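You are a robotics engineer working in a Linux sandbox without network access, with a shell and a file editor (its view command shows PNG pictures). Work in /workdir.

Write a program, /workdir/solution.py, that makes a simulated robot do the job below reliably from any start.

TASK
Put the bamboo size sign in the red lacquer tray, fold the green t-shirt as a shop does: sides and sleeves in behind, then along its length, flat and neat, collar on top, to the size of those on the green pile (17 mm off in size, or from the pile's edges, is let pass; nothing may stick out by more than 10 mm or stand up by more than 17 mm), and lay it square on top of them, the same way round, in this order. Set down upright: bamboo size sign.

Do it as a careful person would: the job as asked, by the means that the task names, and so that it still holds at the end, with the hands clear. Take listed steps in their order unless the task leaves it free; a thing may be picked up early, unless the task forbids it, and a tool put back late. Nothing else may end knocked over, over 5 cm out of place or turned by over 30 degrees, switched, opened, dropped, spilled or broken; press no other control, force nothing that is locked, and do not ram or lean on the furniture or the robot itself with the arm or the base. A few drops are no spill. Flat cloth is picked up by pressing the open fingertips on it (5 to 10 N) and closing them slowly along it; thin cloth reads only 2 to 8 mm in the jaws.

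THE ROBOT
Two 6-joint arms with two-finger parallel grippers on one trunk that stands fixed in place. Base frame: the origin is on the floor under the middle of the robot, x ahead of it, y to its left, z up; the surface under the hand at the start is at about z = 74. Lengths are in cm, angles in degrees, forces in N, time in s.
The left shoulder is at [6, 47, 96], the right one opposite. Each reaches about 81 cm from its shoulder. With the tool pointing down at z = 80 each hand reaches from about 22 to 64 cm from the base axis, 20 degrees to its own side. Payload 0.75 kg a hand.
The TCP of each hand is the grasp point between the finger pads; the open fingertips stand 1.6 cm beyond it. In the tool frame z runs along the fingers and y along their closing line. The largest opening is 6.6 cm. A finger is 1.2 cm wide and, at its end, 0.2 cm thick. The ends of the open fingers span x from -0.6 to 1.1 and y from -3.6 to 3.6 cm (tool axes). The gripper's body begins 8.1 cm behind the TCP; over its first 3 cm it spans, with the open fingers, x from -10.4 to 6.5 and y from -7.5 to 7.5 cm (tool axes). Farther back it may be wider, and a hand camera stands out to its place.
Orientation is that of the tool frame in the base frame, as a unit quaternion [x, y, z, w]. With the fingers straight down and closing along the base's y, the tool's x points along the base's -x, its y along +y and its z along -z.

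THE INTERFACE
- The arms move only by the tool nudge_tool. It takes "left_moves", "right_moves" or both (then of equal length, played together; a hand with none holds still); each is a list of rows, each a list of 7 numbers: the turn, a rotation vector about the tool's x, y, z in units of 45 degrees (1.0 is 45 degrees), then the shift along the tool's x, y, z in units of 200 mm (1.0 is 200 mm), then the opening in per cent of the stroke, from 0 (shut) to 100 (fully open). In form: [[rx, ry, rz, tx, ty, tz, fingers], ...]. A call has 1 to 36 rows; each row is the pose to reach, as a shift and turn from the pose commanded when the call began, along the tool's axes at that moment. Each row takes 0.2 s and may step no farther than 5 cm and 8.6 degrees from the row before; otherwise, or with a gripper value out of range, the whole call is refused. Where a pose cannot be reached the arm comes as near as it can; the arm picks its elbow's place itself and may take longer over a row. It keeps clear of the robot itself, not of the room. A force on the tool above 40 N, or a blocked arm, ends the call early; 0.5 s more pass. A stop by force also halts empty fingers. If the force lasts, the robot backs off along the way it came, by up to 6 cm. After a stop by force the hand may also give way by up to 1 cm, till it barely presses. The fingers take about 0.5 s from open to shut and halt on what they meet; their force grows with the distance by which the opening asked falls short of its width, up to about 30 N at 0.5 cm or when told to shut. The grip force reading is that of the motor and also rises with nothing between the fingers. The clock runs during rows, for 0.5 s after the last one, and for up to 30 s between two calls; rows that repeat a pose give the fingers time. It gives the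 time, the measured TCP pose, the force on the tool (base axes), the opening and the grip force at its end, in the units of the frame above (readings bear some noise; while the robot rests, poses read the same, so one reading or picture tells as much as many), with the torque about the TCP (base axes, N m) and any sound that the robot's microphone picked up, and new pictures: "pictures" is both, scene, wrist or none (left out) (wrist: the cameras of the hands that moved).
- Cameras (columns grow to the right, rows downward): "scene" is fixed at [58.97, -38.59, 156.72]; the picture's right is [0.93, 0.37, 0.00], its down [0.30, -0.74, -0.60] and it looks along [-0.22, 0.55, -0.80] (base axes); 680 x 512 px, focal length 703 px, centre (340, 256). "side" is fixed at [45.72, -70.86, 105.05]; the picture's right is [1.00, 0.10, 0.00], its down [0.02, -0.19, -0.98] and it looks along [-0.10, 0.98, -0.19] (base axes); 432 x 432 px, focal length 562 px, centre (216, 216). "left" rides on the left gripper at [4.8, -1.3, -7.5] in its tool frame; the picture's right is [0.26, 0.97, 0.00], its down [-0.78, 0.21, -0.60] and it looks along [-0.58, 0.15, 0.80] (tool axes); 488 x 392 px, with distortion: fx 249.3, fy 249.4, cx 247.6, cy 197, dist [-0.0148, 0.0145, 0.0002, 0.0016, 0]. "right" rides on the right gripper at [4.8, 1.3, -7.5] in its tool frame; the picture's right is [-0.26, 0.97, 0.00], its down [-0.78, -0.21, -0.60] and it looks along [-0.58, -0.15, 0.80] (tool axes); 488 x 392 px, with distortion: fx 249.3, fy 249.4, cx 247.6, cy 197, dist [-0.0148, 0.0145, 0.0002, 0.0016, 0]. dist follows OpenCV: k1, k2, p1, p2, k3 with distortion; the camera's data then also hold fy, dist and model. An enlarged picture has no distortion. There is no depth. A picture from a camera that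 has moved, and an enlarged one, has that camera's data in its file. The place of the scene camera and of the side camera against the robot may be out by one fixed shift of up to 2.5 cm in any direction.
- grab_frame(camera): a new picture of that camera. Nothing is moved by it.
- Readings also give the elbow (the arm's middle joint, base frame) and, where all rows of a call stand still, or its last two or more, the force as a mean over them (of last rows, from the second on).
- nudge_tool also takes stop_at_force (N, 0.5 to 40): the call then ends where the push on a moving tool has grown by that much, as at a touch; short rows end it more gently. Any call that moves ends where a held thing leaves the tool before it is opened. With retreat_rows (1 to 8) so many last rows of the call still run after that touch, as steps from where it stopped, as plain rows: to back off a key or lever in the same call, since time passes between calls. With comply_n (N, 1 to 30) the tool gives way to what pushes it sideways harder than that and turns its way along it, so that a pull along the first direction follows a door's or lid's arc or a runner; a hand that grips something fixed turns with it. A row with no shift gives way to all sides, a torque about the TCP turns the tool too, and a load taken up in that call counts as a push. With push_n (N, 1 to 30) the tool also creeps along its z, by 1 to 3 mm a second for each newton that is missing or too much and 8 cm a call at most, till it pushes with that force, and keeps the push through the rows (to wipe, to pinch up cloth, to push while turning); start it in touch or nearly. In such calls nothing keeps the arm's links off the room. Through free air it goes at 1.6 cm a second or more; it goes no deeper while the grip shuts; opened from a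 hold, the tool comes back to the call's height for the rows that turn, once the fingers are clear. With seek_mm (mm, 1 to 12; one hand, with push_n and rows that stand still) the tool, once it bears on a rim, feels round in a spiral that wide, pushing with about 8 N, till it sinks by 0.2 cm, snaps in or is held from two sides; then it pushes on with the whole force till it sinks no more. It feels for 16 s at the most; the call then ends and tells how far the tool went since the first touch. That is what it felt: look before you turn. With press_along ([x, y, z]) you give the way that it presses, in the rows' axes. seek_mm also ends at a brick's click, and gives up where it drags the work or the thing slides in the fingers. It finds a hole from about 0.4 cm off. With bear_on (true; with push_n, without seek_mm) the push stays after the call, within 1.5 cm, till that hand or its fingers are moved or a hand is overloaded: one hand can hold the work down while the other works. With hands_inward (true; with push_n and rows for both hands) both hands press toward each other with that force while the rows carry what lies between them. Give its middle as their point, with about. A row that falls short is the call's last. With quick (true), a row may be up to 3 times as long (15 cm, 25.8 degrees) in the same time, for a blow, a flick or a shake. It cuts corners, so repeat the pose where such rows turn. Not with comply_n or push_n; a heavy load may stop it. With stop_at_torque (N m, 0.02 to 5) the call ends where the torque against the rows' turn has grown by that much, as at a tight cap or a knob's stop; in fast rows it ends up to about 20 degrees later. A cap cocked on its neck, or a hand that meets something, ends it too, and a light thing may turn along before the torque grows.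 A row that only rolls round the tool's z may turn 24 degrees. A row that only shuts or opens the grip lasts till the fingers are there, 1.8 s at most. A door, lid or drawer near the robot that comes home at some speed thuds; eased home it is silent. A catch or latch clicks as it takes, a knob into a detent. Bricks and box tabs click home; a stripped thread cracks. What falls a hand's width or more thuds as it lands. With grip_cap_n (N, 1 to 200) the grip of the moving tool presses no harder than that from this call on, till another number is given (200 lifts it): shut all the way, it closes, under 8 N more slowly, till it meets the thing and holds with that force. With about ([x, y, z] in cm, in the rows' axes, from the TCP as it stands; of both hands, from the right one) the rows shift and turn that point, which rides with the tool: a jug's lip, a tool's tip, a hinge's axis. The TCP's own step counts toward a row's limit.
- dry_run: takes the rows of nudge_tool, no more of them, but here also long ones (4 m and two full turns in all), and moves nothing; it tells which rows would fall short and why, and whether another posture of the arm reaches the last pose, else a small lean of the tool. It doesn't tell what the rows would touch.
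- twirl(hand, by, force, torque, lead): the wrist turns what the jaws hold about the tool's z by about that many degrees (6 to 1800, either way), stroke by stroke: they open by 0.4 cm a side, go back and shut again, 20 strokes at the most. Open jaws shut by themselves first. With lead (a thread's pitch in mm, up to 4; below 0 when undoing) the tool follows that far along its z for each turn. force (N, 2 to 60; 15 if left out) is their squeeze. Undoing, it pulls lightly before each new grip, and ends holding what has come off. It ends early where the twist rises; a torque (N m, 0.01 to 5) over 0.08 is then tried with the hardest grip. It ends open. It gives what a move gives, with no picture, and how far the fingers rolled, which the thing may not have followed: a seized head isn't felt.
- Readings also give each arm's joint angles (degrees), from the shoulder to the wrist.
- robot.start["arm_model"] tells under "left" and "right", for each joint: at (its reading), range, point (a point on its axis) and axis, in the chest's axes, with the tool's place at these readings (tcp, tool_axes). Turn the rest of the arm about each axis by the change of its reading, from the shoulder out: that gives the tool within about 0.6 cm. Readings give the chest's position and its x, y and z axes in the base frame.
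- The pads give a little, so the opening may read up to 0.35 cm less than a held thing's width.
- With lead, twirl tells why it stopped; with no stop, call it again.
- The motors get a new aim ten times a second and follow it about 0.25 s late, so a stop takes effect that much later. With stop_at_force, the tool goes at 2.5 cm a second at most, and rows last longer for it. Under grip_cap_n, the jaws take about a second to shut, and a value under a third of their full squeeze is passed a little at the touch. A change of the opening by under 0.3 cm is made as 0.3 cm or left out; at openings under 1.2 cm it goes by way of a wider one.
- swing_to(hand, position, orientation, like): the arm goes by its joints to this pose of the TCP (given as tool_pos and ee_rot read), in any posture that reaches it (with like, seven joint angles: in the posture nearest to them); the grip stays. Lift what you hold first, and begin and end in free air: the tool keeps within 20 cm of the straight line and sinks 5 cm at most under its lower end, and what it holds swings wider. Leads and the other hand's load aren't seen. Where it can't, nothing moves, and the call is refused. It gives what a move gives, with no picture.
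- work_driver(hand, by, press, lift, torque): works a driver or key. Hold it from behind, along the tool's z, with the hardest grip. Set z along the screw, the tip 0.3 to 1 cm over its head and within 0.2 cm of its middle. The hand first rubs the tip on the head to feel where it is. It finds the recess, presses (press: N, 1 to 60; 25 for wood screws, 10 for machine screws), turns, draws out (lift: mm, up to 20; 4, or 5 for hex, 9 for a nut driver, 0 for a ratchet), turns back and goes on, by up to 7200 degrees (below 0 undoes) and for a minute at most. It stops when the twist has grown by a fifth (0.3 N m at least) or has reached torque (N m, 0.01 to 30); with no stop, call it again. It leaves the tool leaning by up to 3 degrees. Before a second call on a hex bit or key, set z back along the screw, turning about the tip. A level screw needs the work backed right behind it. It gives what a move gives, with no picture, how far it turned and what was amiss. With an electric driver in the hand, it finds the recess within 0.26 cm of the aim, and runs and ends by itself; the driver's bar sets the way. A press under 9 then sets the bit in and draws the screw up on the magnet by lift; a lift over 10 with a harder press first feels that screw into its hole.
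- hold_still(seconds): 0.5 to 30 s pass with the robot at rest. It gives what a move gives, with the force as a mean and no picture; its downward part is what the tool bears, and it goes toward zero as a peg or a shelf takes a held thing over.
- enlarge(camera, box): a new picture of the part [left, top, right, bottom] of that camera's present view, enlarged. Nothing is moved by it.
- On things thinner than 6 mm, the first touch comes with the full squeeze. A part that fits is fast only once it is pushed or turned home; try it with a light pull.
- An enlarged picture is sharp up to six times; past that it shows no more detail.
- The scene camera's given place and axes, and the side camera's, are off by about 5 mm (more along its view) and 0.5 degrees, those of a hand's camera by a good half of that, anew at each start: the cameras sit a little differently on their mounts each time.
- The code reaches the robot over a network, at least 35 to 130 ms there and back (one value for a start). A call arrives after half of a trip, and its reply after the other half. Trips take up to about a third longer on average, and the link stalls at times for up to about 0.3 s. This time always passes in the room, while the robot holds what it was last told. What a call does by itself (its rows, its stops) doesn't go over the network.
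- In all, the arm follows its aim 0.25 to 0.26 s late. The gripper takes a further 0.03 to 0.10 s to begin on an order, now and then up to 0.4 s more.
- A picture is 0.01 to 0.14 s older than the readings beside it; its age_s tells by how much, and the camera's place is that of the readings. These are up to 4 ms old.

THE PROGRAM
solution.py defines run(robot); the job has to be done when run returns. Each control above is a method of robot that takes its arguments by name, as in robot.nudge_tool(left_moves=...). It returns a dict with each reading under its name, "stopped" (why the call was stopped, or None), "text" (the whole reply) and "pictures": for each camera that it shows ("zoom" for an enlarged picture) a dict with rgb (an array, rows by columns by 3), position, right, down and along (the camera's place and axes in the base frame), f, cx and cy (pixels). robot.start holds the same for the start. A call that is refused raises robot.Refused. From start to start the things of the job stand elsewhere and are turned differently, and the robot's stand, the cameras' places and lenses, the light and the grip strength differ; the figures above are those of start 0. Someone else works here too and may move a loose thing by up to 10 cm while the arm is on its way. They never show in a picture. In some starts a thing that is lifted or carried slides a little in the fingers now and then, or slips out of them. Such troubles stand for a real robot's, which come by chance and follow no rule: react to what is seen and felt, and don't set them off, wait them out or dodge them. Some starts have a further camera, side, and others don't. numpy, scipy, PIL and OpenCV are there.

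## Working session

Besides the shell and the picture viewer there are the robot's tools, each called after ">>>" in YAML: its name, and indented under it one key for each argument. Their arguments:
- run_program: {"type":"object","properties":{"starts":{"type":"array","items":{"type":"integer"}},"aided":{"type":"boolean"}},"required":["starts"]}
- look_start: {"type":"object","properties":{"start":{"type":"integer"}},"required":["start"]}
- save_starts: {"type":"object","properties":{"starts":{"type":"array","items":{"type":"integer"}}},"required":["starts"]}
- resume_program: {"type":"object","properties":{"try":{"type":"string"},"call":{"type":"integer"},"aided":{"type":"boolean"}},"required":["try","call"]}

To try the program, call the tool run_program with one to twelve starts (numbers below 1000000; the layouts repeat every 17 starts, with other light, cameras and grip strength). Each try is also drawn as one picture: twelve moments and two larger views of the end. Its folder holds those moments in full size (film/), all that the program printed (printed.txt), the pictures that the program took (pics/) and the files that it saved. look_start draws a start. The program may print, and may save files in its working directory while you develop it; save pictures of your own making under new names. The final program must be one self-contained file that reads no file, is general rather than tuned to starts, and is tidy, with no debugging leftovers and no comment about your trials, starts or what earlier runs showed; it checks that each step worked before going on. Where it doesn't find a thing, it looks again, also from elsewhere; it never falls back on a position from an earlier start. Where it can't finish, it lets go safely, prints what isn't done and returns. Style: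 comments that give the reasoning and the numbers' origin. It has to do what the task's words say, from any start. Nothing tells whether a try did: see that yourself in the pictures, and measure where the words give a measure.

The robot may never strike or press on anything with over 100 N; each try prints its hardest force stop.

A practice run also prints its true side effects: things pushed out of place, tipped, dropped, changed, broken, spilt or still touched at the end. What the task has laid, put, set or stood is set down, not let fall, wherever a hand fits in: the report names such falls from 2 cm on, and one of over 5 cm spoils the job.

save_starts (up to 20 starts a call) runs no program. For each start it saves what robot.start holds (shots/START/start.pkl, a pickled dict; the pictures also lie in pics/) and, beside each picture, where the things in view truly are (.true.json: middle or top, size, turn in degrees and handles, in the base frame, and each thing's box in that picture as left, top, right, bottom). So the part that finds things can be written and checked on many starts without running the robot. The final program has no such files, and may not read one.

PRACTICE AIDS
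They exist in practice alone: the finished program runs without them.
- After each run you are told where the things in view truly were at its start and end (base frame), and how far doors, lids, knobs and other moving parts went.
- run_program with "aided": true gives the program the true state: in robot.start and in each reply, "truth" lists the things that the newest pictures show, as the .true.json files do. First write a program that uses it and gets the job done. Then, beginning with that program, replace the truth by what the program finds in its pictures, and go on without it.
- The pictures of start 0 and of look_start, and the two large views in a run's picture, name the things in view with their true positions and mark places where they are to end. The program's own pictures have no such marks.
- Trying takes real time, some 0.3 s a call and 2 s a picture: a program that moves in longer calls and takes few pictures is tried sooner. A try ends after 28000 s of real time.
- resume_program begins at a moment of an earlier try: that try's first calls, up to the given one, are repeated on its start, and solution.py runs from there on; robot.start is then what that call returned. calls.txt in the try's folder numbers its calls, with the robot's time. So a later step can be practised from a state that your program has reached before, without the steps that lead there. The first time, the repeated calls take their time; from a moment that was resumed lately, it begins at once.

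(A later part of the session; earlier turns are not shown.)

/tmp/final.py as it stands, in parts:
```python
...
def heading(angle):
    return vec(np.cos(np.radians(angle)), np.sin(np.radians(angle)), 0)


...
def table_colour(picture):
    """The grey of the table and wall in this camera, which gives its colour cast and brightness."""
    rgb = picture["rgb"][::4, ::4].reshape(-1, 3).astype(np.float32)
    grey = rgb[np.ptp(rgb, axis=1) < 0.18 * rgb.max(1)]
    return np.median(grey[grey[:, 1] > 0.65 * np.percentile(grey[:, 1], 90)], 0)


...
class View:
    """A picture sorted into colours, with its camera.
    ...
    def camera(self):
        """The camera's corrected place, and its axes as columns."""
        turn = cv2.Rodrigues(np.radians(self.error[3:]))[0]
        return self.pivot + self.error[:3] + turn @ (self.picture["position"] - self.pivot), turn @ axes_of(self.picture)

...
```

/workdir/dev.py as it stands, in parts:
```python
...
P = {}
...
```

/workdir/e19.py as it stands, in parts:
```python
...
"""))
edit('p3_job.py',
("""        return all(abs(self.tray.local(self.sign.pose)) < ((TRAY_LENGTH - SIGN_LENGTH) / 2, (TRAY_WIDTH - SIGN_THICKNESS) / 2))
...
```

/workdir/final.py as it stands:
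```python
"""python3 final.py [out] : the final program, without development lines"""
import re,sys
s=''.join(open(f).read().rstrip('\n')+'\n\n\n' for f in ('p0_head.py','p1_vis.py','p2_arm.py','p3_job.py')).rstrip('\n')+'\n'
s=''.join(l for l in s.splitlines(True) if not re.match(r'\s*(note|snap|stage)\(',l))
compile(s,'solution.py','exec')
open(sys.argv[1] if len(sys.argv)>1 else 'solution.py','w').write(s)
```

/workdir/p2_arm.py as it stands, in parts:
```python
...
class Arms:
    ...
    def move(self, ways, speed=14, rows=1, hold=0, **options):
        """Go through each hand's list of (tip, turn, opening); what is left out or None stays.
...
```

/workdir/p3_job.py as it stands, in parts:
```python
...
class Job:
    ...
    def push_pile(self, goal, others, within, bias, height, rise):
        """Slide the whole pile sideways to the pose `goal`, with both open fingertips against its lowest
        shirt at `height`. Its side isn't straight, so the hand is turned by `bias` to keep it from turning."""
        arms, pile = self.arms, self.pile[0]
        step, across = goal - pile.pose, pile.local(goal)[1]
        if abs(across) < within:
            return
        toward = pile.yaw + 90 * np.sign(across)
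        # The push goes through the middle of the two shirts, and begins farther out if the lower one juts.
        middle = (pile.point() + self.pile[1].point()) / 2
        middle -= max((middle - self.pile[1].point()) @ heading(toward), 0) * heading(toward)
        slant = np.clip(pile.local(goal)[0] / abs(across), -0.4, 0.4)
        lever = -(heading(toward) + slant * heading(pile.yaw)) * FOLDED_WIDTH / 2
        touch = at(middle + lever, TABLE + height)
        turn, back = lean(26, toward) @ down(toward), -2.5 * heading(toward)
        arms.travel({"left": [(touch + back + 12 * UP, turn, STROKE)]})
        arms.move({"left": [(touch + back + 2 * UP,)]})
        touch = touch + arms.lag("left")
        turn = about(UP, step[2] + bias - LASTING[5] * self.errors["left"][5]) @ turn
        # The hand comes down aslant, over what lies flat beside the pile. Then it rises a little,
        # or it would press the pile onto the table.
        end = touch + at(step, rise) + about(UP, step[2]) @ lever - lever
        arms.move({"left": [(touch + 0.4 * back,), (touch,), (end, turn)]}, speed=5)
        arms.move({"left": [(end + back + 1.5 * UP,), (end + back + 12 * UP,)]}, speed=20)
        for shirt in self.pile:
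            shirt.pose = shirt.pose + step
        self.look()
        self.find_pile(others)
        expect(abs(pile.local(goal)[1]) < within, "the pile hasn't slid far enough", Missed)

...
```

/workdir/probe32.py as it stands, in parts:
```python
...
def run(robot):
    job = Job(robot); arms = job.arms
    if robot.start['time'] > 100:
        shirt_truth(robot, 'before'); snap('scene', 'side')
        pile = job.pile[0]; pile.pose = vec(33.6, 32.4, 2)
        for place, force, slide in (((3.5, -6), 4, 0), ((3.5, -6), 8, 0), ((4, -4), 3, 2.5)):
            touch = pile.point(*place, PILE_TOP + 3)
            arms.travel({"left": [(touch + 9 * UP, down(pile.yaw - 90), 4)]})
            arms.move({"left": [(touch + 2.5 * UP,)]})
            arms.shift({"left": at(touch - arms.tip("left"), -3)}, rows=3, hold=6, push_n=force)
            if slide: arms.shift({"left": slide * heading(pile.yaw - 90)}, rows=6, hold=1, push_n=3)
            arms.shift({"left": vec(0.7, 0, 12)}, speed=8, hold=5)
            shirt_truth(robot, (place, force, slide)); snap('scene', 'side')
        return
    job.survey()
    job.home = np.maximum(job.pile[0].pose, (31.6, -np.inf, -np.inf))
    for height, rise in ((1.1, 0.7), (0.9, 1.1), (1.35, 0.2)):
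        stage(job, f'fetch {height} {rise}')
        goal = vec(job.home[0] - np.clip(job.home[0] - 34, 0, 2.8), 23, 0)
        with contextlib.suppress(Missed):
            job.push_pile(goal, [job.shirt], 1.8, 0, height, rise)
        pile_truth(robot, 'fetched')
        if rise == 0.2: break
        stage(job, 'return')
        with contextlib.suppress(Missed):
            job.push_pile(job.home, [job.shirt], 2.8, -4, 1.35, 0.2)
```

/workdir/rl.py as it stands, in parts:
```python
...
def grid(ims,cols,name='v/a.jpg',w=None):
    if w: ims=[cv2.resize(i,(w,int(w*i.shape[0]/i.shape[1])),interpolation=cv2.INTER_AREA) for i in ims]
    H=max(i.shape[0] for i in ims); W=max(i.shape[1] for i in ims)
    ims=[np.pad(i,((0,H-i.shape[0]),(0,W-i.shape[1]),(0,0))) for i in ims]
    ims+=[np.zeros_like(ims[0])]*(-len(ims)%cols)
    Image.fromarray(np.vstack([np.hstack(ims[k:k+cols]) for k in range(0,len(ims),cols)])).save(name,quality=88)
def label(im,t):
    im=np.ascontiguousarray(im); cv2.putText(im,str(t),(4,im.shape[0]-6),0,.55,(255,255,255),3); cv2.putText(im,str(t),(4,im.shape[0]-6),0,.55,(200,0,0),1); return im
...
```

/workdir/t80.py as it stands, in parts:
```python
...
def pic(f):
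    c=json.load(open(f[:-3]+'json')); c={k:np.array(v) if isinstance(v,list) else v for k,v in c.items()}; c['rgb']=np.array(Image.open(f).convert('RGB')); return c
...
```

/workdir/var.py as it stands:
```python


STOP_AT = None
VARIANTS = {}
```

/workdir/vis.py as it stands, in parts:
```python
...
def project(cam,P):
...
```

```bash
cd /workdir; for d in runs/033_*; do echo $d; grep -v "travel\|# find\|# seen\|# errors\|# poses\|^{}" $d/log.txt | sed 's/ w=.*//; s/^\[[0-9]*\] [a-z_.]* t=[0-9.]* //; s/(after.*//' | grep -v ", 8[67]\.[0-9]\]" | cut -c1-110 | tr '\n' ' ' | sed 's/==/\n/g'; echo; done
```

```text
runs/033_start1229

 fetch 1.1 0.7  | l [34.0, 44.1, 77.6] F=[2, 0, 3] | l [33.8, 33.1, 75.6] F=[-3, 4, 4]   # pile [0.79, 0.69, 0.98] [32.92, 23.57, -2.12] [34.22, 23.33, -2.06]   # TRUE fetched [33.1, 23.7, 77.1, -92.0] 
 return  | l [34.2, 11.5, 77.8] F=[0, -1, 1] | l [34.0, 22.7, 74.7] F=[4, -6, -3]   # pile [0.85, 0.62, 0.98] [33.31, 32.12, 2.49] [34.64, 32.13, 2.52] 
 fetch 0.9 1.1  | l [34.9, 44.0, 77.5] F=[2, 1, 3] | l [33.6, 32.9, 75.3] F=[-1, 3, -3]   # pile [0.8, 0.69, 0.99] [33.27, 23.25, -3.06] [34.55, 22.99, -2.68]   # TRUE fetched [33.4, 23.4, 77.1, -93.0] 
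 return  | l [34.6, 10.9, 77.7] F=[2, -1, 3] | l [34.8, 22.9, 74.9] F=[4, -6, -3]   # pile [0.85, 0.63, 0.99] [33.55, 32.34, 2.47] [34.86, 32.35, 2.41] 
 fetch 1.35 0.2  | l [35.4, 44.2, 77.9] F=[2, 0, 2] | l [34.7, 33.3, 75.5] F=[-3, 7, 8]   # pile [0.79, 0.69, 0.99] [32.92, 23.64, -0.82] [34.23, 23.45, -0.39]   # TRUE fetched [33.0, 23.8, 77.1, -91.0] 
runs/033_start1328

 fetch 1.1 0.7  | l [34.5, 44.5, 77.4] F=[3, 1, 3] | l [35.5, 33.2, 75.9] F=[-4, 4, 6]   # pile [0.72, 0.62, 1.0] [33.83, 23.3, 0.31] [35.23, 24.42, -2.01]   # TRUE fetched [33.5, 23.4, 77.1, -89.0] [34.5, 24.9, 75.0, -92.0] 
 return  | l [35.2, 11.9, 77.8] F=[0, -1, 3] | l [34.8, 23.9, 74.7] F=[3, -6, -4]   # pile [0.87, 0.52, 1.0] [32.84, 33.88, 8.71] [34.37, 34.11, 7.91] 
 fetch 0.9 1.1  | l [33.2, 45.7, 77.4] F=[2, 1, 1] | l [34.8, 33.2, 75.8] F=[-5, 3, 5]   # pile [0.71, 0.62, 1.0] [33.21, 23.32, -0.47] [34.97, 24.17, -2.53]   # TRUE fetched [32.9, 23.4, 77.1, -90.0] [34.3, 24.6, 75.0, -92.0] 
 return  | l [34.0, 11.7, 77.7] F=[0, -1, 2] | l [34.6, 23.8, 74.9] F=[4, -6, -4]   # pile [0.82, 0.52, 1.0] [32.82, 33.87, 8.99] [34.71, 34.14, 7.77] 
 fetch 1.35 0.2  | l [33.1, 45.9, 77.7] F=[1, 1, 2] | l [35.9, 33.3, 75.9] F=[-3, 4, 8]   # pile [0.7, 0.64, 1.0] [33.27, 23.34, -3.65] [35.33, 24.92, -5.38]   # TRUE fetched [33.0, 23.4, 77.1, -94.0] [34.7, 25.2, 75.0, -95.0] 
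runs/033_start920

 fetch 1.1 0.7  | l [34.7, 44.7, 77.5] F=[2, -1, 3] | l [35.4, 32.9, 75.7] F=[-4, 5, 5]   # pile [0.76, 0.6, 1.0] [33.76, 23.08, -0.88] [35.15, 23.72, -2.05]   # TRUE fetched [33.4, 23.2, 77.1, -90.0] 
 return  | l [35.1, 11.4, 77.9] F=[1, -2, 3] | l [34.9, 23.6, 74.6] F=[4, -7, -3]   # pile [1.0, 0.51, 1.0] [33.11, 33.73, 8.48] [34.66, 33.6, 8.05] 
 fetch 0.9 1.1  | l [33.4, 45.4, 77.3] F=[1, 0, 4] | l [35.3, 33.1, 75.9] F=[-5, 5, 6]   # pile [0.76, 0.61, 1.0] [33.26, 23.26, -1.11] [34.94, 24.15, -1.68]   # TRUE fetched [32.9, 23.3, 77.1, -91.0] [34.4, 24.6, 75.0, -92.0] 
 return  | l [34.1, 11.7, 77.8] F=[1, -1, 2] | l [34.8, 23.8, 74.8] F=[4, -6, -4]   # pile [0.98, 0.45, 1.0] [32.91, 33.89, 9.35] [34.77, 34.08, 7.72] 
 fetch 1.35 0.2  | l [33.2, 45.6, 77.7] F=[2, 1, 2] | l [36.1, 33.6, 75.9] F=[-5, 9, 12]   # pile [0.75, 0.62, 1.0] [33.42, 23.62, -2.05] [35.38, 25.03, -2.67]   # TRUE fetched [33.1, 23.6, 77.1, -92.0] [34.8, 25.5, 75.0, -93.0] 
runs/033_start922

 fetch 1.1 0.7  | l [34.7, 42.4, 77.6] F=[1, 0, 2] | l [34.2, 32.7, 75.5] F=[-3, 4, 4]   # pile [0.81, 0.68, 1.0] [32.87, 23.27, -5.44] [34.29, 22.85, -5.63]   # TRUE fetched [32.7, 23.2, 77.1, -95.0] 
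 return  | l [33.0, 10.8, 77.6] F=[0, -1, 3] | l [33.9, 21.0, 74.7] F=[3, -6, -3]   # pile [0.82, 0.63, 1.0] [33.88, 31.2, -1.85] [35.33, 31.04, -2.29] 
 fetch 0.9 1.1  | l [35.2, 43.1, 77.5] F=[-1, 0, 2] | l [34.4, 32.8, 75.4] F=[2, 1, -4]   # pile [0.81, 0.68, 1.0] [33.3, 23.34, -5.73] [34.7, 22.84, -5.88]   # TRUE fetched [33.1, 23.3, 77.1, -95.0] 
 return  | l [33.9, 10.9, 77.8] F=[0, -1, 2] | l [34.5, 20.6, 74.7] F=[4, -6, -4]   # pile [0.83, 0.63, 1.0] [34.02, 30.9, -1.79] [35.44, 30.75, -2.13] 
 fetch 1.35 0.2  | l [35.8, 42.8, 77.8] F=[1, 1, 2] | l [35.2, 33.1, 75.7] F=[0, 5, 7]   # pile [0.81, 0.68, 1.0] [33.51, 23.46, -3.07] [34.92, 23.29, -3.38]   # TRUE fetched [33.4, 23.4, 77.1, -93.0] 
runs/033_start926

 fetch 1.1 0.7  | l [28.4, 44.4, 77.4] F=[1, 0, 3] | l [29.4, 32.5, 75.6] F=[-4, 4, 4]   # pile [0.66, 0.54, 0.8] [30.77, 24.27, 2.3] [31.48, 23.97, 2.42]   # TRUE fetched [30.4, 24.1, 77.1, -88.0] [31.6, 24.2, 75.0, -88.0] 
 return  | l [30.9, 12.0, 77.6] F=[2, -2, 2] | l [30.3, 22.7, 74.9] F=[2, -6, -5]   # pile [0.7, 0.54, 0.8] [30.9, 31.91, 1.92] [31.53, 31.82, 1.83] 
 fetch 0.9 1.1  | l [31.1, 43.7, 77.4] F=[2, 0, 3] | l [30.5, 32.8, 75.3] F=[-2, 2, -3]   # pile [0.69, 0.57, 0.79] [31.51, 24.44, 2.92] [32.19, 24.18, 2.83]   # TRUE fetched [31.2, 24.3, 77.1, -87.0] [32.3, 24.4, 75.0, -88.0] 
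 return  | l [32.4, 12.0, 77.6] F=[0, -1, 2] | l [31.0, 23.0, 74.8] F=[3, -6, -4]   # pile [0.72, 0.55, 0.79] [31.38, 32.19, 2.03] [32.03, 32.12, 2.02] 
 fetch 1.35 0.2  | l [32.0, 43.9, 77.9] F=[1, 0, 1] | l [31.7, 32.7, 75.1] F=[-4, 3, 2]   # pile [0.74, 0.61, 0.8] [31.91, 24.19, 2.29] [32.67, 23.87, 2.7]   # TRUE fetched [31.6, 24.0, 77.1, -88.0] [32.7, 24.1, 75.0, -88.0] 
runs/033_start930

 fetch 1.1 0.7  | l [43.2, 42.7, 77.8] F=[2, 1, 3] | l [39.9, 32.3, 74.9] F=[5, 2, -5]   # pile [0.86, 0.62, 1.0] [38.03, 23.58, 0.96] [39.24, 23.15, -1.47]   # TRUE fetched [37.7, 23.1, 77.1, -89.0] 
 return  | l [38.1, 11.1, 77.9] F=[1, -1, 3] | l [37.6, 20.9, 74.6] F=[4, -6, -4]   # pile [0.88, 0.51, 1.0] [38.5, 30.72, 1.28] [39.71, 30.48, -0.38] 
 fetch 0.9 1.1  | l [42.7, 42.5, 77.5] F=[1, 0, 3] | l [39.5, 32.6, 75.3] F=[5, 1, -3]   # pile [0.82, 0.69, 1.0] [37.89, 23.81, 1.31] [39.18, 23.53, -0.25]   # TRUE fetched [37.6, 23.3, 77.1, -89.0] 
 return  | l [37.6, 11.4, 77.9] F=[1, -2, 2] | l [37.5, 21.3, 74.7] F=[5, -7, -4]   # pile [0.86, 0.56, 0.99] [38.46, 30.94, 0.09] [39.71, 30.74, -1.12] 
 fetch 1.35 0.2  | l [42.4, 42.6, 77.8] F=[2, 1, 2] | l [39.4, 32.7, 74.9] F=[5, 1, -4]   # pile [0.84, 0.69, 1.0] [38.42, 23.96, 0.55] [39.62, 23.56, -0.57]   # TRUE fetched [38.1, 23.5, 77.1, -89.0] 
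runs/033_start932

 fetch 1.1 0.7  | l [34.0, 42.1, 77.7] F=[1, 0, 3] | l [33.1, 32.6, 75.1] F=[-1, 2, -2]   # pile [0.8, 0.56, 0.96] [32.36, 23.69, -2.08] [33.83, 22.92, -2.86]   # TRUE fetched [32.2, 23.4, 77.1, -92.0] 
 return  | l [32.9, 10.9, 77.4] F=[0, 0, 1] | l [32.9, 20.4, 75.0] F=[3, -7, -3]   # pile [0.85, 0.56, 1.0] [32.87, 30.48, -0.24] [34.33, 29.75, -0.37] 
 fetch 0.9 1.1  | l [34.2, 42.0, 77.5] F=[1, 1, 2] | l [33.1, 32.4, 75.1] F=[1, 2, -3]   # pile [0.79, 0.56, 0.96] [32.63, 23.43, -1.65] [34.03, 22.75, -2.28]   # TRUE fetched [32.4, 23.1, 77.1, -92.0] 
 return  | l [33.6, 10.9, 77.5] F=[2, -2, 2] | l [33.2, 20.2, 74.9] F=[3, -7, -4]   # pile [0.89, 0.51, 1.0] [33.01, 30.3, -0.31] [34.41, 29.83, -0.47] 
 fetch 1.35 0.2  | l [34.6, 42.0, 78.0] F=[2, 1, 3] | l [33.2, 32.4, 74.9] F=[3, 2, -3]   # pile [0.75, 0.58, 0.96] [32.8, 23.35, -1.79] [34.18, 22.81, -1.85]   # TRUE fetched [32.6, 23.0, 77.1, -92.0] 
runs/033_start934

 fetch 1.1 0.7  | l [42.9, 42.8, 77.4] F=[2, 1, 3] | l [39.1, 32.6, 75.3] F=[5, 1, -4]   # pile [0.9, 0.59, 1.0] [36.6, 23.16, -3.92] [38.25, 22.26, -4.63]   # TRUE fetched [36.7, 23.3, 77.1, -94.0] 
 return  | l [35.2, 10.1, 77.7] F=[1, 0, 2] | l [36.6, 21.0, 74.8] F=[4, -7, -4]   # pile [0.94, 0.46, 1.0] [37.88, 30.41, -6.01] [39.4, 30.14, -6.45] 
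 fetch 0.9 1.1  | l [41.5, 41.7, 77.2] F=[2, 1, 2] | l [38.1, 32.6, 75.4] F=[5, 1, -6]   # pile [0.9, 0.58, 1.0] [36.58, 23.04, -3.57] [38.24, 22.23, -4.33]   # TRUE fetched [36.7, 23.2, 77.1, -94.0] 
 return  | l [35.1, 10.2, 78.1] F=[0, 0, 3] | l [36.8, 20.9, 74.4] F=[4, -7, -4] | l [36.9, 19.2, 85.7] F=[0, 1, -4]   # pile [0.93, 0.57, 1.0] [38.03, 30.4, -6.05] [39.58, 30.1, -6.5] 
 fetch 1.35 0.2  | l [42.3, 41.6, 78.0] F=[2, 0, 2] | l [38.4, 32.8, 75.2] F=[4, 4, 2]   # pile [0.89, 0.58, 1.0] [36.13, 22.98, -2.76] [37.82, 22.27, -3.09]   # TRUE fetched [36.2, 23.1, 77.1, -93.0] 
```

```bash
cd /workdir; python3 - <<'EOF'
s=open('p3_job.py').read()
def rep(a,b):
    global s
    assert s.count(a)==1,a
    s=s.replace(a,b)
rep('''        # The hand comes down aslant, over what lies flat beside the pile. Then it rises a little,
        # or it would press the pile onto the table.
''','''        # The hand comes down aslant, over what lies flat beside the pile, and settles before it
        # touches. Then it rises a little, or it would press the pile onto the table.
''')
rep('''        arms.move({"left": [(touch + 0.4 * back,), (touch,), (end, turn)]}, speed=5)
''','''        arms.move({"left": [(touch + 0.65 * back,)]}, speed=5)
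        arms.move({"left": [(touch,), (end, turn)]}, speed=5)
''')
open('p3_job.py','w').write(s)
s=open('probe32.py').read()
rep('((1.1, 0.7), (0.9, 1.1), (1.35, 0.2))','((1.05, 0.7), (0.8, 0.9))')
rep('if rise == 0.2: break','pass')
open('probe32.py','w').write(s)
EOF
cat p0_head.py p1_vis.py p2_arm.py p3_job.py probe32.py dev.py var.py > solution.py; python3 -c "import solution"
```

```text
(no output)
```

>>> run_program:
  starts: [1328,920,922,819,926,934]
  aided: true

```text
start 1328: the program ran to its end; ended at 49 s after 42 calls; force stops 0; side effects: none; picture: runs/034_start1328/film.png
truly, at the start (base frame, cm): bamboo size sign middle [33.1, 32.9, 80.9], turned -81.0 degrees; red lacquer tray top [63.3, 33.7, 74.5], turned -67.0 degrees; green t-shirt middle [47.5, -6.2, 74.2], its own corners (two of the hem, then the upper outer ends) [[24.6, 10.7, 74.2], [24.2, -22.6, 74.2], [58.7, -31.6, 74.3], [59.2, 18.9, 74.2]], the middle of its top edge [67.8, -6.5, 74.2], 100% lying open; folded green t-shirt middle [33.4, 33.3, 77.1], turned -85.0 degrees; folded green t-shirt middle [34.8, 32.9, 75.0], turned -87.0 degrees; lacquer tray middle [63.3, 33.7, 74.6], turned -67.0 degrees; tea towel middle [37.4, 58.1, 75.4], its own corners [[40.0, 56.5, 74.1], [45.5, 52.7, 74.1], [32.6, 50.9, 74.1], [26.9, 67.8, 74.7]], 37% lying open
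truly, at the end (base frame, cm): bamboo size sign middle [33.0, 32.9, 80.9], turned -78.0 degrees; red lacquer tray top [63.3, 33.7, 74.5], turned -67.0 degrees; green t-shirt middle [47.5, -6.2, 74.2], its own corners (two of the hem, then the upper outer ends) [[24.6, 10.7, 74.2], [24.2, -22.6, 74.2], [58.7, -31.6, 74.3], [59.2, 18.9, 74.2]], the middle of its top edge [67.8, -6.5, 74.2], 100% lying open; folded green t-shirt middle [33.2, 33.5, 77.1], turned -82.0 degrees; folded green t-shirt middle [35.0, 34.4, 75.0], turned -83.0 degrees

start 920: the program ran to its end; ended at 50 s after 42 calls; force stops 0; side effects: none; picture: runs/034_start920/film.png
truly, at the start (base frame, cm): bamboo size sign middle [33.1, 32.9, 80.9], turned -81.0 degrees; red lacquer tray top [63.3, 33.7, 74.5], turned -67.0 degrees; green t-shirt middle [47.5, -6.2, 74.2], its own corners (two of the hem, then the upper outer ends) [[24.6, 10.7, 74.2], [24.2, -22.6, 74.2], [58.7, -31.6, 74.3], [59.2, 18.9, 74.2]], the middle of its top edge [67.8, -6.5, 74.2], 100% lying open; folded green t-shirt middle [33.4, 33.3, 77.1], turned -85.0 degrees; folded green t-shirt middle [34.8, 32.9, 75.0], turned -87.0 degrees; lacquer tray middle [63.3, 33.7, 74.6], turned -67.0 degrees; tea towel middle [37.4, 58.1, 75.4], its own corners [[40.0, 56.5, 74.1], [45.5, 52.7, 74.1], [32.6, 50.9, 74.1], [26.9, 67.8, 74.7]], 37% lying open
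truly, at the end (base frame, cm): bamboo size sign middle [32.8, 33.2, 80.9], turned -78.0 degrees; red lacquer tray top [63.3, 33.7, 74.5], turned -67.0 degrees; green t-shirt middle [47.5, -6.2, 74.2], its own corners (two of the hem, then the upper outer ends) [[24.6, 10.7, 74.2], [24.2, -22.6, 74.2], [58.7, -31.6, 74.3], [59.2, 18.9, 74.2]], the middle of its top edge [67.8, -6.5, 74.2], 100% lying open; folded green t-shirt middle [33.0, 33.8, 77.1], turned -82.0 degrees; folded green t-shirt middle [34.7, 34.5, 75.0], turned -83.0 degrees

start 922: the program ran to its end; ended at 50 s after 42 calls; force stops 0; side effects: none; picture: runs/034_start922/film.png
truly, at the start (base frame, cm): bamboo size sign middle [33.1, 30.3, 80.9], turned -85.0 degrees; red lacquer tray top [62.0, 31.5, 74.5], turned -59.0 degrees; green t-shirt middle [47.4, -6.9, 74.2], its own corners (two of the hem, then the upper outer ends) [[26.2, 12.2, 74.2], [22.6, -20.9, 74.2], [56.1, -33.2, 74.3], [61.3, 16.9, 74.2]], the middle of its top edge [67.6, -9.1, 74.2], 100% lying open; folded green t-shirt middle [33.4, 30.6, 77.1], turned -89.0 degrees; folded green t-shirt middle [34.5, 29.9, 75.0], turned -91.0 degrees; lacquer tray middle [62.0, 31.5, 74.6], turned -59.0 degrees; tea towel middle [37.4, 58.1, 75.4], its own corners [[40.0, 56.5, 74.1], [45.5, 52.7, 74.1], [32.6, 50.9, 74.1], [26.9, 67.8, 74.7]], 37% lying open
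truly, at the end (base frame, cm): bamboo size sign middle [33.5, 30.2, 80.9], turned -89.0 degrees; red lacquer tray top [62.0, 31.5, 74.5], turned -59.0 degrees; green t-shirt middle [47.4, -6.9, 74.2], its own corners (two of the hem, then the upper outer ends) [[26.2, 12.2, 74.2], [22.6, -20.9, 74.2], [56.1, -33.2, 74.3], [61.3, 16.9, 74.2]], the middle of its top edge [67.6, -9.1, 74.2], 100% lying open; folded green t-shirt middle [33.9, 30.6, 77.1], turned -92.0 degrees; folded green t-shirt middle [35.1, 30.3, 75.0], turned -93.0 degrees

start 819: the program ran to its end; ended at 48 s after 42 calls; force stops 0; side effects: none; picture: runs/034_start819/film.png
truly, at the start (base frame, cm): bamboo size sign middle [33.2, 32.7, 80.9], turned -82.0 degrees; red lacquer tray top [57.6, 32.3, 74.5], turned -81.0 degrees; green t-shirt middle [47.0, -6.0, 74.2], its own corners (two of the hem, then the upper outer ends) [[25.9, 13.2, 74.2], [22.1, -19.9, 74.2], [55.6, -32.3, 74.3], [61.2, 17.8, 74.3]], the middle of its top edge [67.2, -8.2, 74.2], 100% lying open; folded green t-shirt middle [33.5, 33.0, 77.1], turned -86.0 degrees; folded green t-shirt middle [34.8, 32.5, 75.0], turned -89.0 degrees; lacquer tray middle [57.6, 32.3, 74.6], turned -81.0 degrees; tea towel middle [37.4, 58.1, 75.4], its own corners [[40.0, 56.5, 74.1], [45.5, 52.7, 74.1], [32.6, 50.9, 74.1], [26.9, 67.8, 74.7]], 37% lying open
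truly, at the end (base frame, cm): bamboo size sign middle [34.2, 31.5, 80.9], turned -91.0 degrees; red lacquer tray top [57.6, 32.3, 74.5], turned -81.0 degrees; green t-shirt middle [44.0, 5.5, 74.4], its own corners (two of the hem, then the upper outer ends) [[29.2, 23.6, 74.1], [16.9, 2.9, 73.9], [42.2, -21.5, 74.3], [64.2, 21.7, 74.1]], the middle of its top edge [62.0, -3.6, 74.2], 94% lying open; folded green t-shirt middle [34.5, 31.8, 77.1], turned -95.0 degrees; folded green t-shirt middle [35.7, 31.7, 75.0], turned -95.0 degrees

start 926: the program ran to its end; ended at 48 s after 42 calls; force stops 0; side effects: none; picture: runs/034_start926/film.png
truly, at the start (base frame, cm): bamboo size sign middle [28.7, 32.2, 80.9], turned -86.0 degrees; red lacquer tray top [55.6, 29.4, 74.5], turned -85.0 degrees; green t-shirt middle [41.5, -6.7, 74.2], its own corners (two of the hem, then the upper outer ends) [[18.7, 10.4, 74.2], [18.0, -22.9, 74.2], [52.5, -32.2, 74.3], [53.5, 18.3, 74.3]], the middle of its top edge [61.8, -7.1, 74.2], 100% lying open; folded green t-shirt middle [29.1, 32.6, 77.1], turned -90.0 degrees; folded green t-shirt middle [30.1, 31.7, 75.0], turned -92.0 degrees; tea towel middle [32.4, 58.1, 75.4], its own corners [[35.0, 56.5, 74.1], [40.5, 52.7, 74.1], [27.6, 50.9, 74.1], [21.9, 67.8, 74.7]], 37% lying open; lacquer tray middle [55.6, 29.4, 74.6], turned -85.0 degrees
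truly, at the end (base frame, cm): bamboo size sign middle [30.8, 31.4, 80.9], turned -85.0 degrees; red lacquer tray top [55.6, 29.4, 74.5], turned -85.0 degrees; green t-shirt middle [41.5, -6.7, 74.2], its own corners (two of the hem, then the upper outer ends) [[18.7, 10.4, 74.2], [18.0, -22.9, 74.2], [52.5, -32.2, 74.3], [53.5, 18.3, 74.3]], the middle of its top edge [61.8, -7.1, 74.2], 100% lying open; folded green t-shirt middle [31.0, 31.8, 77.1], turned -88.0 degrees; folded green t-shirt middle [32.1, 32.0, 75.0], turned -89.0 degrees

start 934: the program ran to its end; ended at 47 s after 42 calls; force stops 0; side effects: none; picture: runs/034_start934/film.png
truly, at the start (base frame, cm): bamboo size sign middle [38.4, 31.2, 80.9], turned -90.0 degrees; red lacquer tray top [65.3, 29.7, 74.5], turned -93.0 degrees; green t-shirt middle [50.4, -12.1, 74.2], its own corners (two of the hem, then the upper outer ends) [[29.4, 7.2, 74.2], [25.5, -25.9, 74.2], [58.8, -38.5, 74.3], [64.7, 11.6, 74.3]], the middle of its top edge [70.6, -14.4, 74.2], 100% lying open; folded green t-shirt middle [38.7, 31.5, 77.1], turned -94.0 degrees; folded green t-shirt middle [39.7, 30.2, 75.0], turned -96.0 degrees
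truly, at the end (base frame, cm): bamboo size sign middle [38.1, 30.1, 80.9], turned -92.0 degrees; red lacquer tray top [65.3, 29.7, 74.5], turned -93.0 degrees; green t-shirt middle [50.4, -12.1, 74.2], its own corners (two of the hem, then the upper outer ends) [[29.4, 7.2, 74.2], [25.5, -25.9, 74.2], [58.8, -38.5, 74.3], [64.7, 11.6, 74.3]], the middle of its top edge [70.6, -14.4, 74.2], 100% lying open; folded green t-shirt middle [38.3, 30.3, 77.1], turned -97.0 degrees; folded green t-shirt middle [39.7, 29.7, 75.0], turned -97.0 degrees; tea towel middle [41.1, 50.2, 75.4], its own corners [[45.0, 51.4, 74.1], [50.7, 48.0, 74.1], [35.8, 43.4, 74.1], [26.8, 57.1, 74.1]], 44% lying open
```

```bash
cd /workdir; for d in runs/034_*; do echo $d; grep -v "travel\|# find\|# seen\|# errors\|# poses\|^{}\|TRUE" $d/log.txt | sed 's/ w=.*//; s/^\[[0-9]*\] [a-z_.]* t=[0-9.]* //; s/(after.*//; s/# pile \[[^]]*\]//' | grep -v ", 8[5-7]\.[0-9]\]\|, 7[78]\.[0-9]\]" | cut -c1-110 | tr '\n' ' ' | sed 's/==/\n/g'; echo; done
```

```text
runs/034_start1328

 fetch 1.05 0.7  | l [34.5, 44.1, 75.1] F=[1, 2, 3] | l [35.5, 33.1, 75.8] F=[-4, 5, 7]    [33.7, 23.28, -0.08] [35.15, 24.3, -2.61] 
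 return  | l [34.4, 12.5, 75.4] F=[2, -2, 3] | l [34.8, 24.0, 74.8] F=[4, -6, -4]    [32.96, 34.0, 8.73] [34.65, 34.24, 8.11] 
 fetch 0.8 0.9  | l [33.2, 45.2, 74.6] F=[0, 1, 3] | l [35.2, 33.1, 75.5] F=[-5, 4, 4]    [33.77, 23.36, 0.51] [35.63, 23.41, -1.17] 
 return  | l [34.7, 12.2, 75.2] F=[0, -1, 1] | l [35.1, 23.4, 74.5] F=[4, -7, -4]    [33.5, 33.33, 7.88] [35.33, 33.51, 7.87] 
runs/034_start819

 fetch 1.05 0.7  | l [33.5, 43.8, 75.0] F=[1, 1, 2] | l [33.7, 32.7, 75.3] F=[-3, 3, -1]    [32.56, 23.47, -5.18] [33.8, 22.99, -5.26] 
 return  | l [32.5, 11.8, 75.4] F=[1, -2, 2] | l [34.4, 22.8, 74.8] F=[5, -7, -4]    [33.45, 31.68, -1.29] [34.7, 31.56, -1.79] 
 fetch 0.8 0.9  | l [34.8, 43.0, 74.9] F=[1, 5, 15] | l [33.6, 32.7, 75.1] F=[5, 2, -4]    [32.48, 23.56, -5.68] [33.69, 22.99, -4.94] 
 return  | l [32.5, 11.8, 75.3] F=[1, -2, 2] | l [34.5, 22.6, 74.8] F=[3, -7, -1]    [33.92, 31.73, -4.12] [35.24, 31.54, -3.36] 
runs/034_start920

 fetch 1.05 0.7  | l [34.3, 44.0, 75.0] F=[1, 2, 2] | l [35.6, 33.2, 75.7] F=[-3, 5, 6]    [33.81, 23.31, 0.42] [35.12, 23.95, -1.12] 
 return  | l [34.4, 12.5, 75.4] F=[0, -2, 2] | l [34.9, 23.8, 74.8] F=[4, -6, -4]    [33.16, 33.85, 8.61] [34.7, 33.78, 8.01] 
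 fetch 0.8 0.9  | l [33.2, 44.8, 74.7] F=[2, 0, 2] | l [35.2, 32.8, 75.5] F=[-5, 4, 4]    [33.36, 23.03, -1.28] [35.02, 23.26, -1.95] 
 return  | l [33.6, 12.0, 75.4] F=[1, -2, 2] | l [34.8, 23.5, 74.9] F=[4, -7, -3]    [33.36, 33.6, 7.98] [35.08, 33.49, 7.67] 
runs/034_start922

 fetch 1.05 0.7  | l [34.4, 41.4, 75.0] F=[1, 0, 4] | l [34.1, 32.4, 75.2] F=[-3, 2, 0]    [32.9, 23.0, -5.04] [34.33, 22.45, -5.76] 
 return  | l [32.5, 11.2, 75.3] F=[1, -1, 2] | l [34.1, 20.5, 74.7] F=[4, -7, -4]    [33.69, 30.81, -1.51] [35.18, 30.62, -2.0] 
 fetch 0.8 0.9  | l [34.7, 42.0, 74.8] F=[1, 1, 2] | l [33.8, 32.8, 75.1] F=[0, 2, -2]    [33.17, 23.31, -5.24] [34.59, 22.78, -5.67] 
 return  | l [33.0, 11.7, 75.5] F=[0, -2, 2] | l [34.1, 20.4, 75.0] F=[3, -7, -2]    [34.07, 30.7, -2.64] [35.55, 30.46, -2.98] 
runs/034_start926

 fetch 1.05 0.7  | l [27.7, 43.6, 75.2] F=[2, 2, 2] | l [29.3, 32.2, 75.6] F=[-5, 3, 3]    [30.57, 23.96, 2.44] [31.26, 23.66, 3.31] 
 return  | l [30.0, 12.5, 75.3] F=[1, -1, 2] | l [30.1, 22.9, 74.9] F=[3, -6, -4]    [30.71, 32.05, 2.32] [31.34, 31.98, 2.38] 
 fetch 0.8 0.9  | l [30.1, 43.1, 74.7] F=[2, 1, 4] | l [30.7, 32.8, 75.1] F=[-2, 2, -4]    [31.39, 24.32, 2.87] [32.04, 23.96, 3.24] 
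 return  | l [31.6, 12.7, 75.3] F=[2, -1, 2] | l [30.7, 22.9, 74.8] F=[4, -6, -4]    [31.35, 32.09, 2.2] [31.97, 32.03, 2.14] 
runs/034_start934

 fetch 1.05 0.7  | l [42.7, 42.0, 74.9] F=[1, 0, 2] | l [38.9, 32.4, 75.2] F=[6, 1, -5]    [36.56, 22.97, -4.23] [38.16, 22.14, -4.07] 
 return  | l [34.4, 11.3, 75.1] F=[2, -3, 2] | l [36.5, 21.3, 74.7] F=[4, -6, -5]    [38.03, 30.76, -6.25] [39.55, 30.46, -6.51] 
 fetch 0.8 0.9  | l [41.7, 41.8, 74.7] F=[0, 1, 4] | l [38.0, 32.8, 75.2] F=[5, 1, -4]    [36.89, 23.29, -4.03] [38.52, 22.41, -4.32] 
 return  | l [35.4, 11.0, 75.3] F=[1, -1, 2] | l [37.1, 20.9, 74.4] F=[4, -7, -4]    [38.23, 30.3, -6.5] [39.72, 30.04, -6.65] 
```

>>> resume_program:
  try: "032_start1331"
  call: 140
  aided: true

```text
start 1331: the program ran to its end; ended at 231 s after 17 calls; force stops 0; side effects: none; picture: runs/035_start1331/film.png
truly, at the start (base frame, cm): bamboo size sign middle [32.7, 32.5, 80.9], turned -82.0 degrees; red lacquer tray top [59.1, 37.2, 74.5], turned -91.0 degrees; green t-shirt middle [48.6, -7.7, 74.2], its own corners (two of the hem, then the upper outer ends) [[27.1, 11.1, 74.2], [24.0, -22.1, 74.2], [57.7, -33.8, 74.3], [62.4, 16.4, 74.3]], the middle of its top edge [68.8, -9.5, 74.2], 100% lying open; folded green t-shirt middle [33.0, 32.9, 77.1], turned -86.0 degrees; folded green t-shirt middle [34.4, 32.4, 75.0], turned -88.0 degrees; lacquer tray middle [59.1, 37.2, 74.6], turned -91.0 degrees; tea towel middle [37.4, 58.1, 75.4], its own corners [[40.0, 56.5, 74.1], [45.5, 52.7, 74.1], [32.6, 50.9, 74.1], [26.9, 67.8, 74.7]], 37% lying open
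truly, at the end (base frame, cm): bamboo size sign middle [59.6, 36.9, 77.2], turned -92.0 degrees; red lacquer tray top [59.1, 37.2, 74.5], turned -91.0 degrees; green t-shirt middle [31.2, 32.7, 79.4], its own corners (two of the hem, then the upper outer ends) [[41.9, 34.8, 78.4], [39.6, 30.1, 78.9], [34.0, 38.2, 79.1], [36.4, 27.2, 79.9]], the middle of its top edge [42.4, 33.0, 78.4], 26% lying open; folded green t-shirt middle [33.6, 32.4, 77.1], turned -88.0 degrees; folded green t-shirt middle [35.2, 32.8, 75.0], turned -88.0 degrees; lacquer tray middle [59.1, 37.2, 74.6], turned -91.0 degrees; tea towel middle [37.4, 58.1, 75.4], its own corners [[40.0, 56.5, 74.1], [45.5, 52.7, 74.1], [32.6, 50.9, 74.1], [26.9, 67.8, 74.7]], 37% lying open
before {'centre': [31.3, 32.9, 79.5], 'corners': [[41.6, 42.6, 78.6], [22.5, 40.6, 79.9], [21.6, 24.3, 79.0], [41.0, 24.7, 78.9]], 'top_z': 82.4, 'own_corners': [[41.9, 35.1, 78.4], [39.9, 30.3, 79.1], [34.0, 38.3, 79.1], [36.9, 27.7, 80.5]], 'lies_open': 0.26, 'neck': [42.4, 33.8, 78.4]}
((3.5, -6), 4, 0) {'centre': [31.3, 32.9, 79.5], 'corners': [[41.6, 42.6, 78.6], [22.4, 40.6, 79.9], [21.6, 24.3, 79.0], [40.9, 24.7, 78.9]], 'top_z': 82.3, 'own_corners': [[41.9, 35.1, 78.3], [39.7, 30.3, 79.0], [33.9, 38.3, 79.2], [36.7, 27.7, 80.4]], 'lies_open': 0.25, 'neck': [42.2, 33.8, 78.4]}
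((3.5, -6), 8, 0) {'centre': [31.2, 32.9, 79.5], 'corners': [[41.6, 42.6, 78.6], [22.4, 40.6, 79.8], [21.5, 24.3, 79.0], [40.9, 24.7, 78.9]], 'top_z': 82.3, 'own_corners': [[41.9, 35.1, 78.3], [39.6, 30.5, 79.1], [33.9, 38.3, 79.2], [36.5, 27.7, 80.1]], 'lies_open': 0.25, 'neck': [42.2, 33.7, 78.4]}
((4, -4), 3, 2.5) {'centre': [31.2, 32.7, 79.4], 'corners': [[22.4, 40.6, 79.9], [21.4, 24.3, 78.8], [40.9, 23.9, 78.7], [41.9, 41.9, 79.2]], 'top_z': 82.1, 'own_corners': [[41.9, 34.8, 78.4], [39.6, 30.1, 78.9], [34.0, 38.2, 79.1], [36.4, 27.2, 79.9]], 'lies_open': 0.26, 'neck': [42.4, 33.0, 78.4]}
```

```bash
cd /workdir; python3 - <<'EOF'
s=open('p3_job.py').read()
def rep(b,a):
    global s
    assert s.count(a)==1,a
    s=s.replace(a,b)
rep('''        # The hand comes down aslant, over what lies flat beside the pile. Then it rises a little,
        # or it would press the pile onto the table.
''','''        # The hand comes down aslant, over what lies flat beside the pile, and settles before it
        # touches. Then it rises a little, or it would press the pile onto the table.
''')
rep('''        arms.move({"left": [(touch + 0.4 * back,), (touch,), (end, turn)]}, speed=5)
''','''        arms.move({"left": [(touch + 0.65 * back,)]}, speed=5)
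        arms.move({"left": [(touch,), (end, turn)]}, speed=5)
''')
open('p3_job.py','w').write(s)
EOF
python3 final.py; cat > t86.py <<'EOF'
exec(open('t80.py').read().split('def one')[0])
def rect(v,P,yaw,Z,ha,hb,s=11):
    o,ax=v.camera(); cam={**v.picture,'position':o,'right':ax[:,0],'down':ax[:,1],'along':ax[:,2]}
    A,B=np.meshgrid(np.arange(ha,-ha,-1/s),np.arange(hb,-hb,-1/s),indexing='ij')
    uv=(project(cam,np.array([*P[:2],Z])+A[...,None]*heading(yaw)+B[...,None]*heading(yaw+90))-.5).astype(np.float32)
    im=cv2.remap(cam['rgb'],uv[...,0],uv[...,1],cv2.INTER_CUBIC).astype(float); m=im[...,1]>im[...,0]*1.25; g=np.median(im[...,1][m]) if m.any() else 100
    return np.clip((im-.35*g)*165/(.65*g),0,255).astype(np.uint8)
def one(ri):
    run,i=ri
    d=f'runs/{run:03}_start{i}/pics'; fs=sorted(glob.glob(d+'/*.png')); fs=[f for f in fs if '/000_' not in f]
    nm=[f.split('_')[-1][:-4] for f in fs]
    looks=[k for k in range(len(fs)) if nm[k]=='scene']
    out=[]
    def V(k): p=pic(fs[k]); return F.View(p,F.table_colour(p),p['position'],(1,1))
    k=looks[4]; out+=[rect(V(k-1),(50,4),90,74.8,14,13),rect(V(k),(50,4),90,74.8,14,13)]
    k=looks[5]; out+=[rect(V(k-1),(53,4),90,75,14,13)]
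    k=looks[6]; out+=[rect(V(k-2),(26,-2),180,75,14,13)]
    k=looks[8]; out+=[rect(V(k-2),(37,-2),180,75.5,14,13),rect(V(k),(37,-2),180,75.5,14,13)]
    return [label(o,i) for o in out]
with Pool(6) as p: R=p.map(one,[(int(sys.argv[1]),int(i)) for i in sys.argv[2:]])
grid(sum(R,[]),6)
EOF
python3 t86.py 32 1331 1342 1329 1340 1443; cp v/a.jpg v/b1.jpg; python3 - <<'EOF'
from rl import *
ims=[]
for d in ('033_start934','033_start930','034_start934'):
    fs=sorted(glob.glob(f'runs/{d}/pics/*_right.png'))[1:]
    for f in (fs[0],fs[1],fs[-1]): ims.append(label(np.array(Image.open(f).convert('RGB'))[192:,188:].repeat(1,0).copy(),d[:3]+d[9:]+f[-14:-9]))
grid(ims,3,w=450)
EOF
```

```text
(no output)
```

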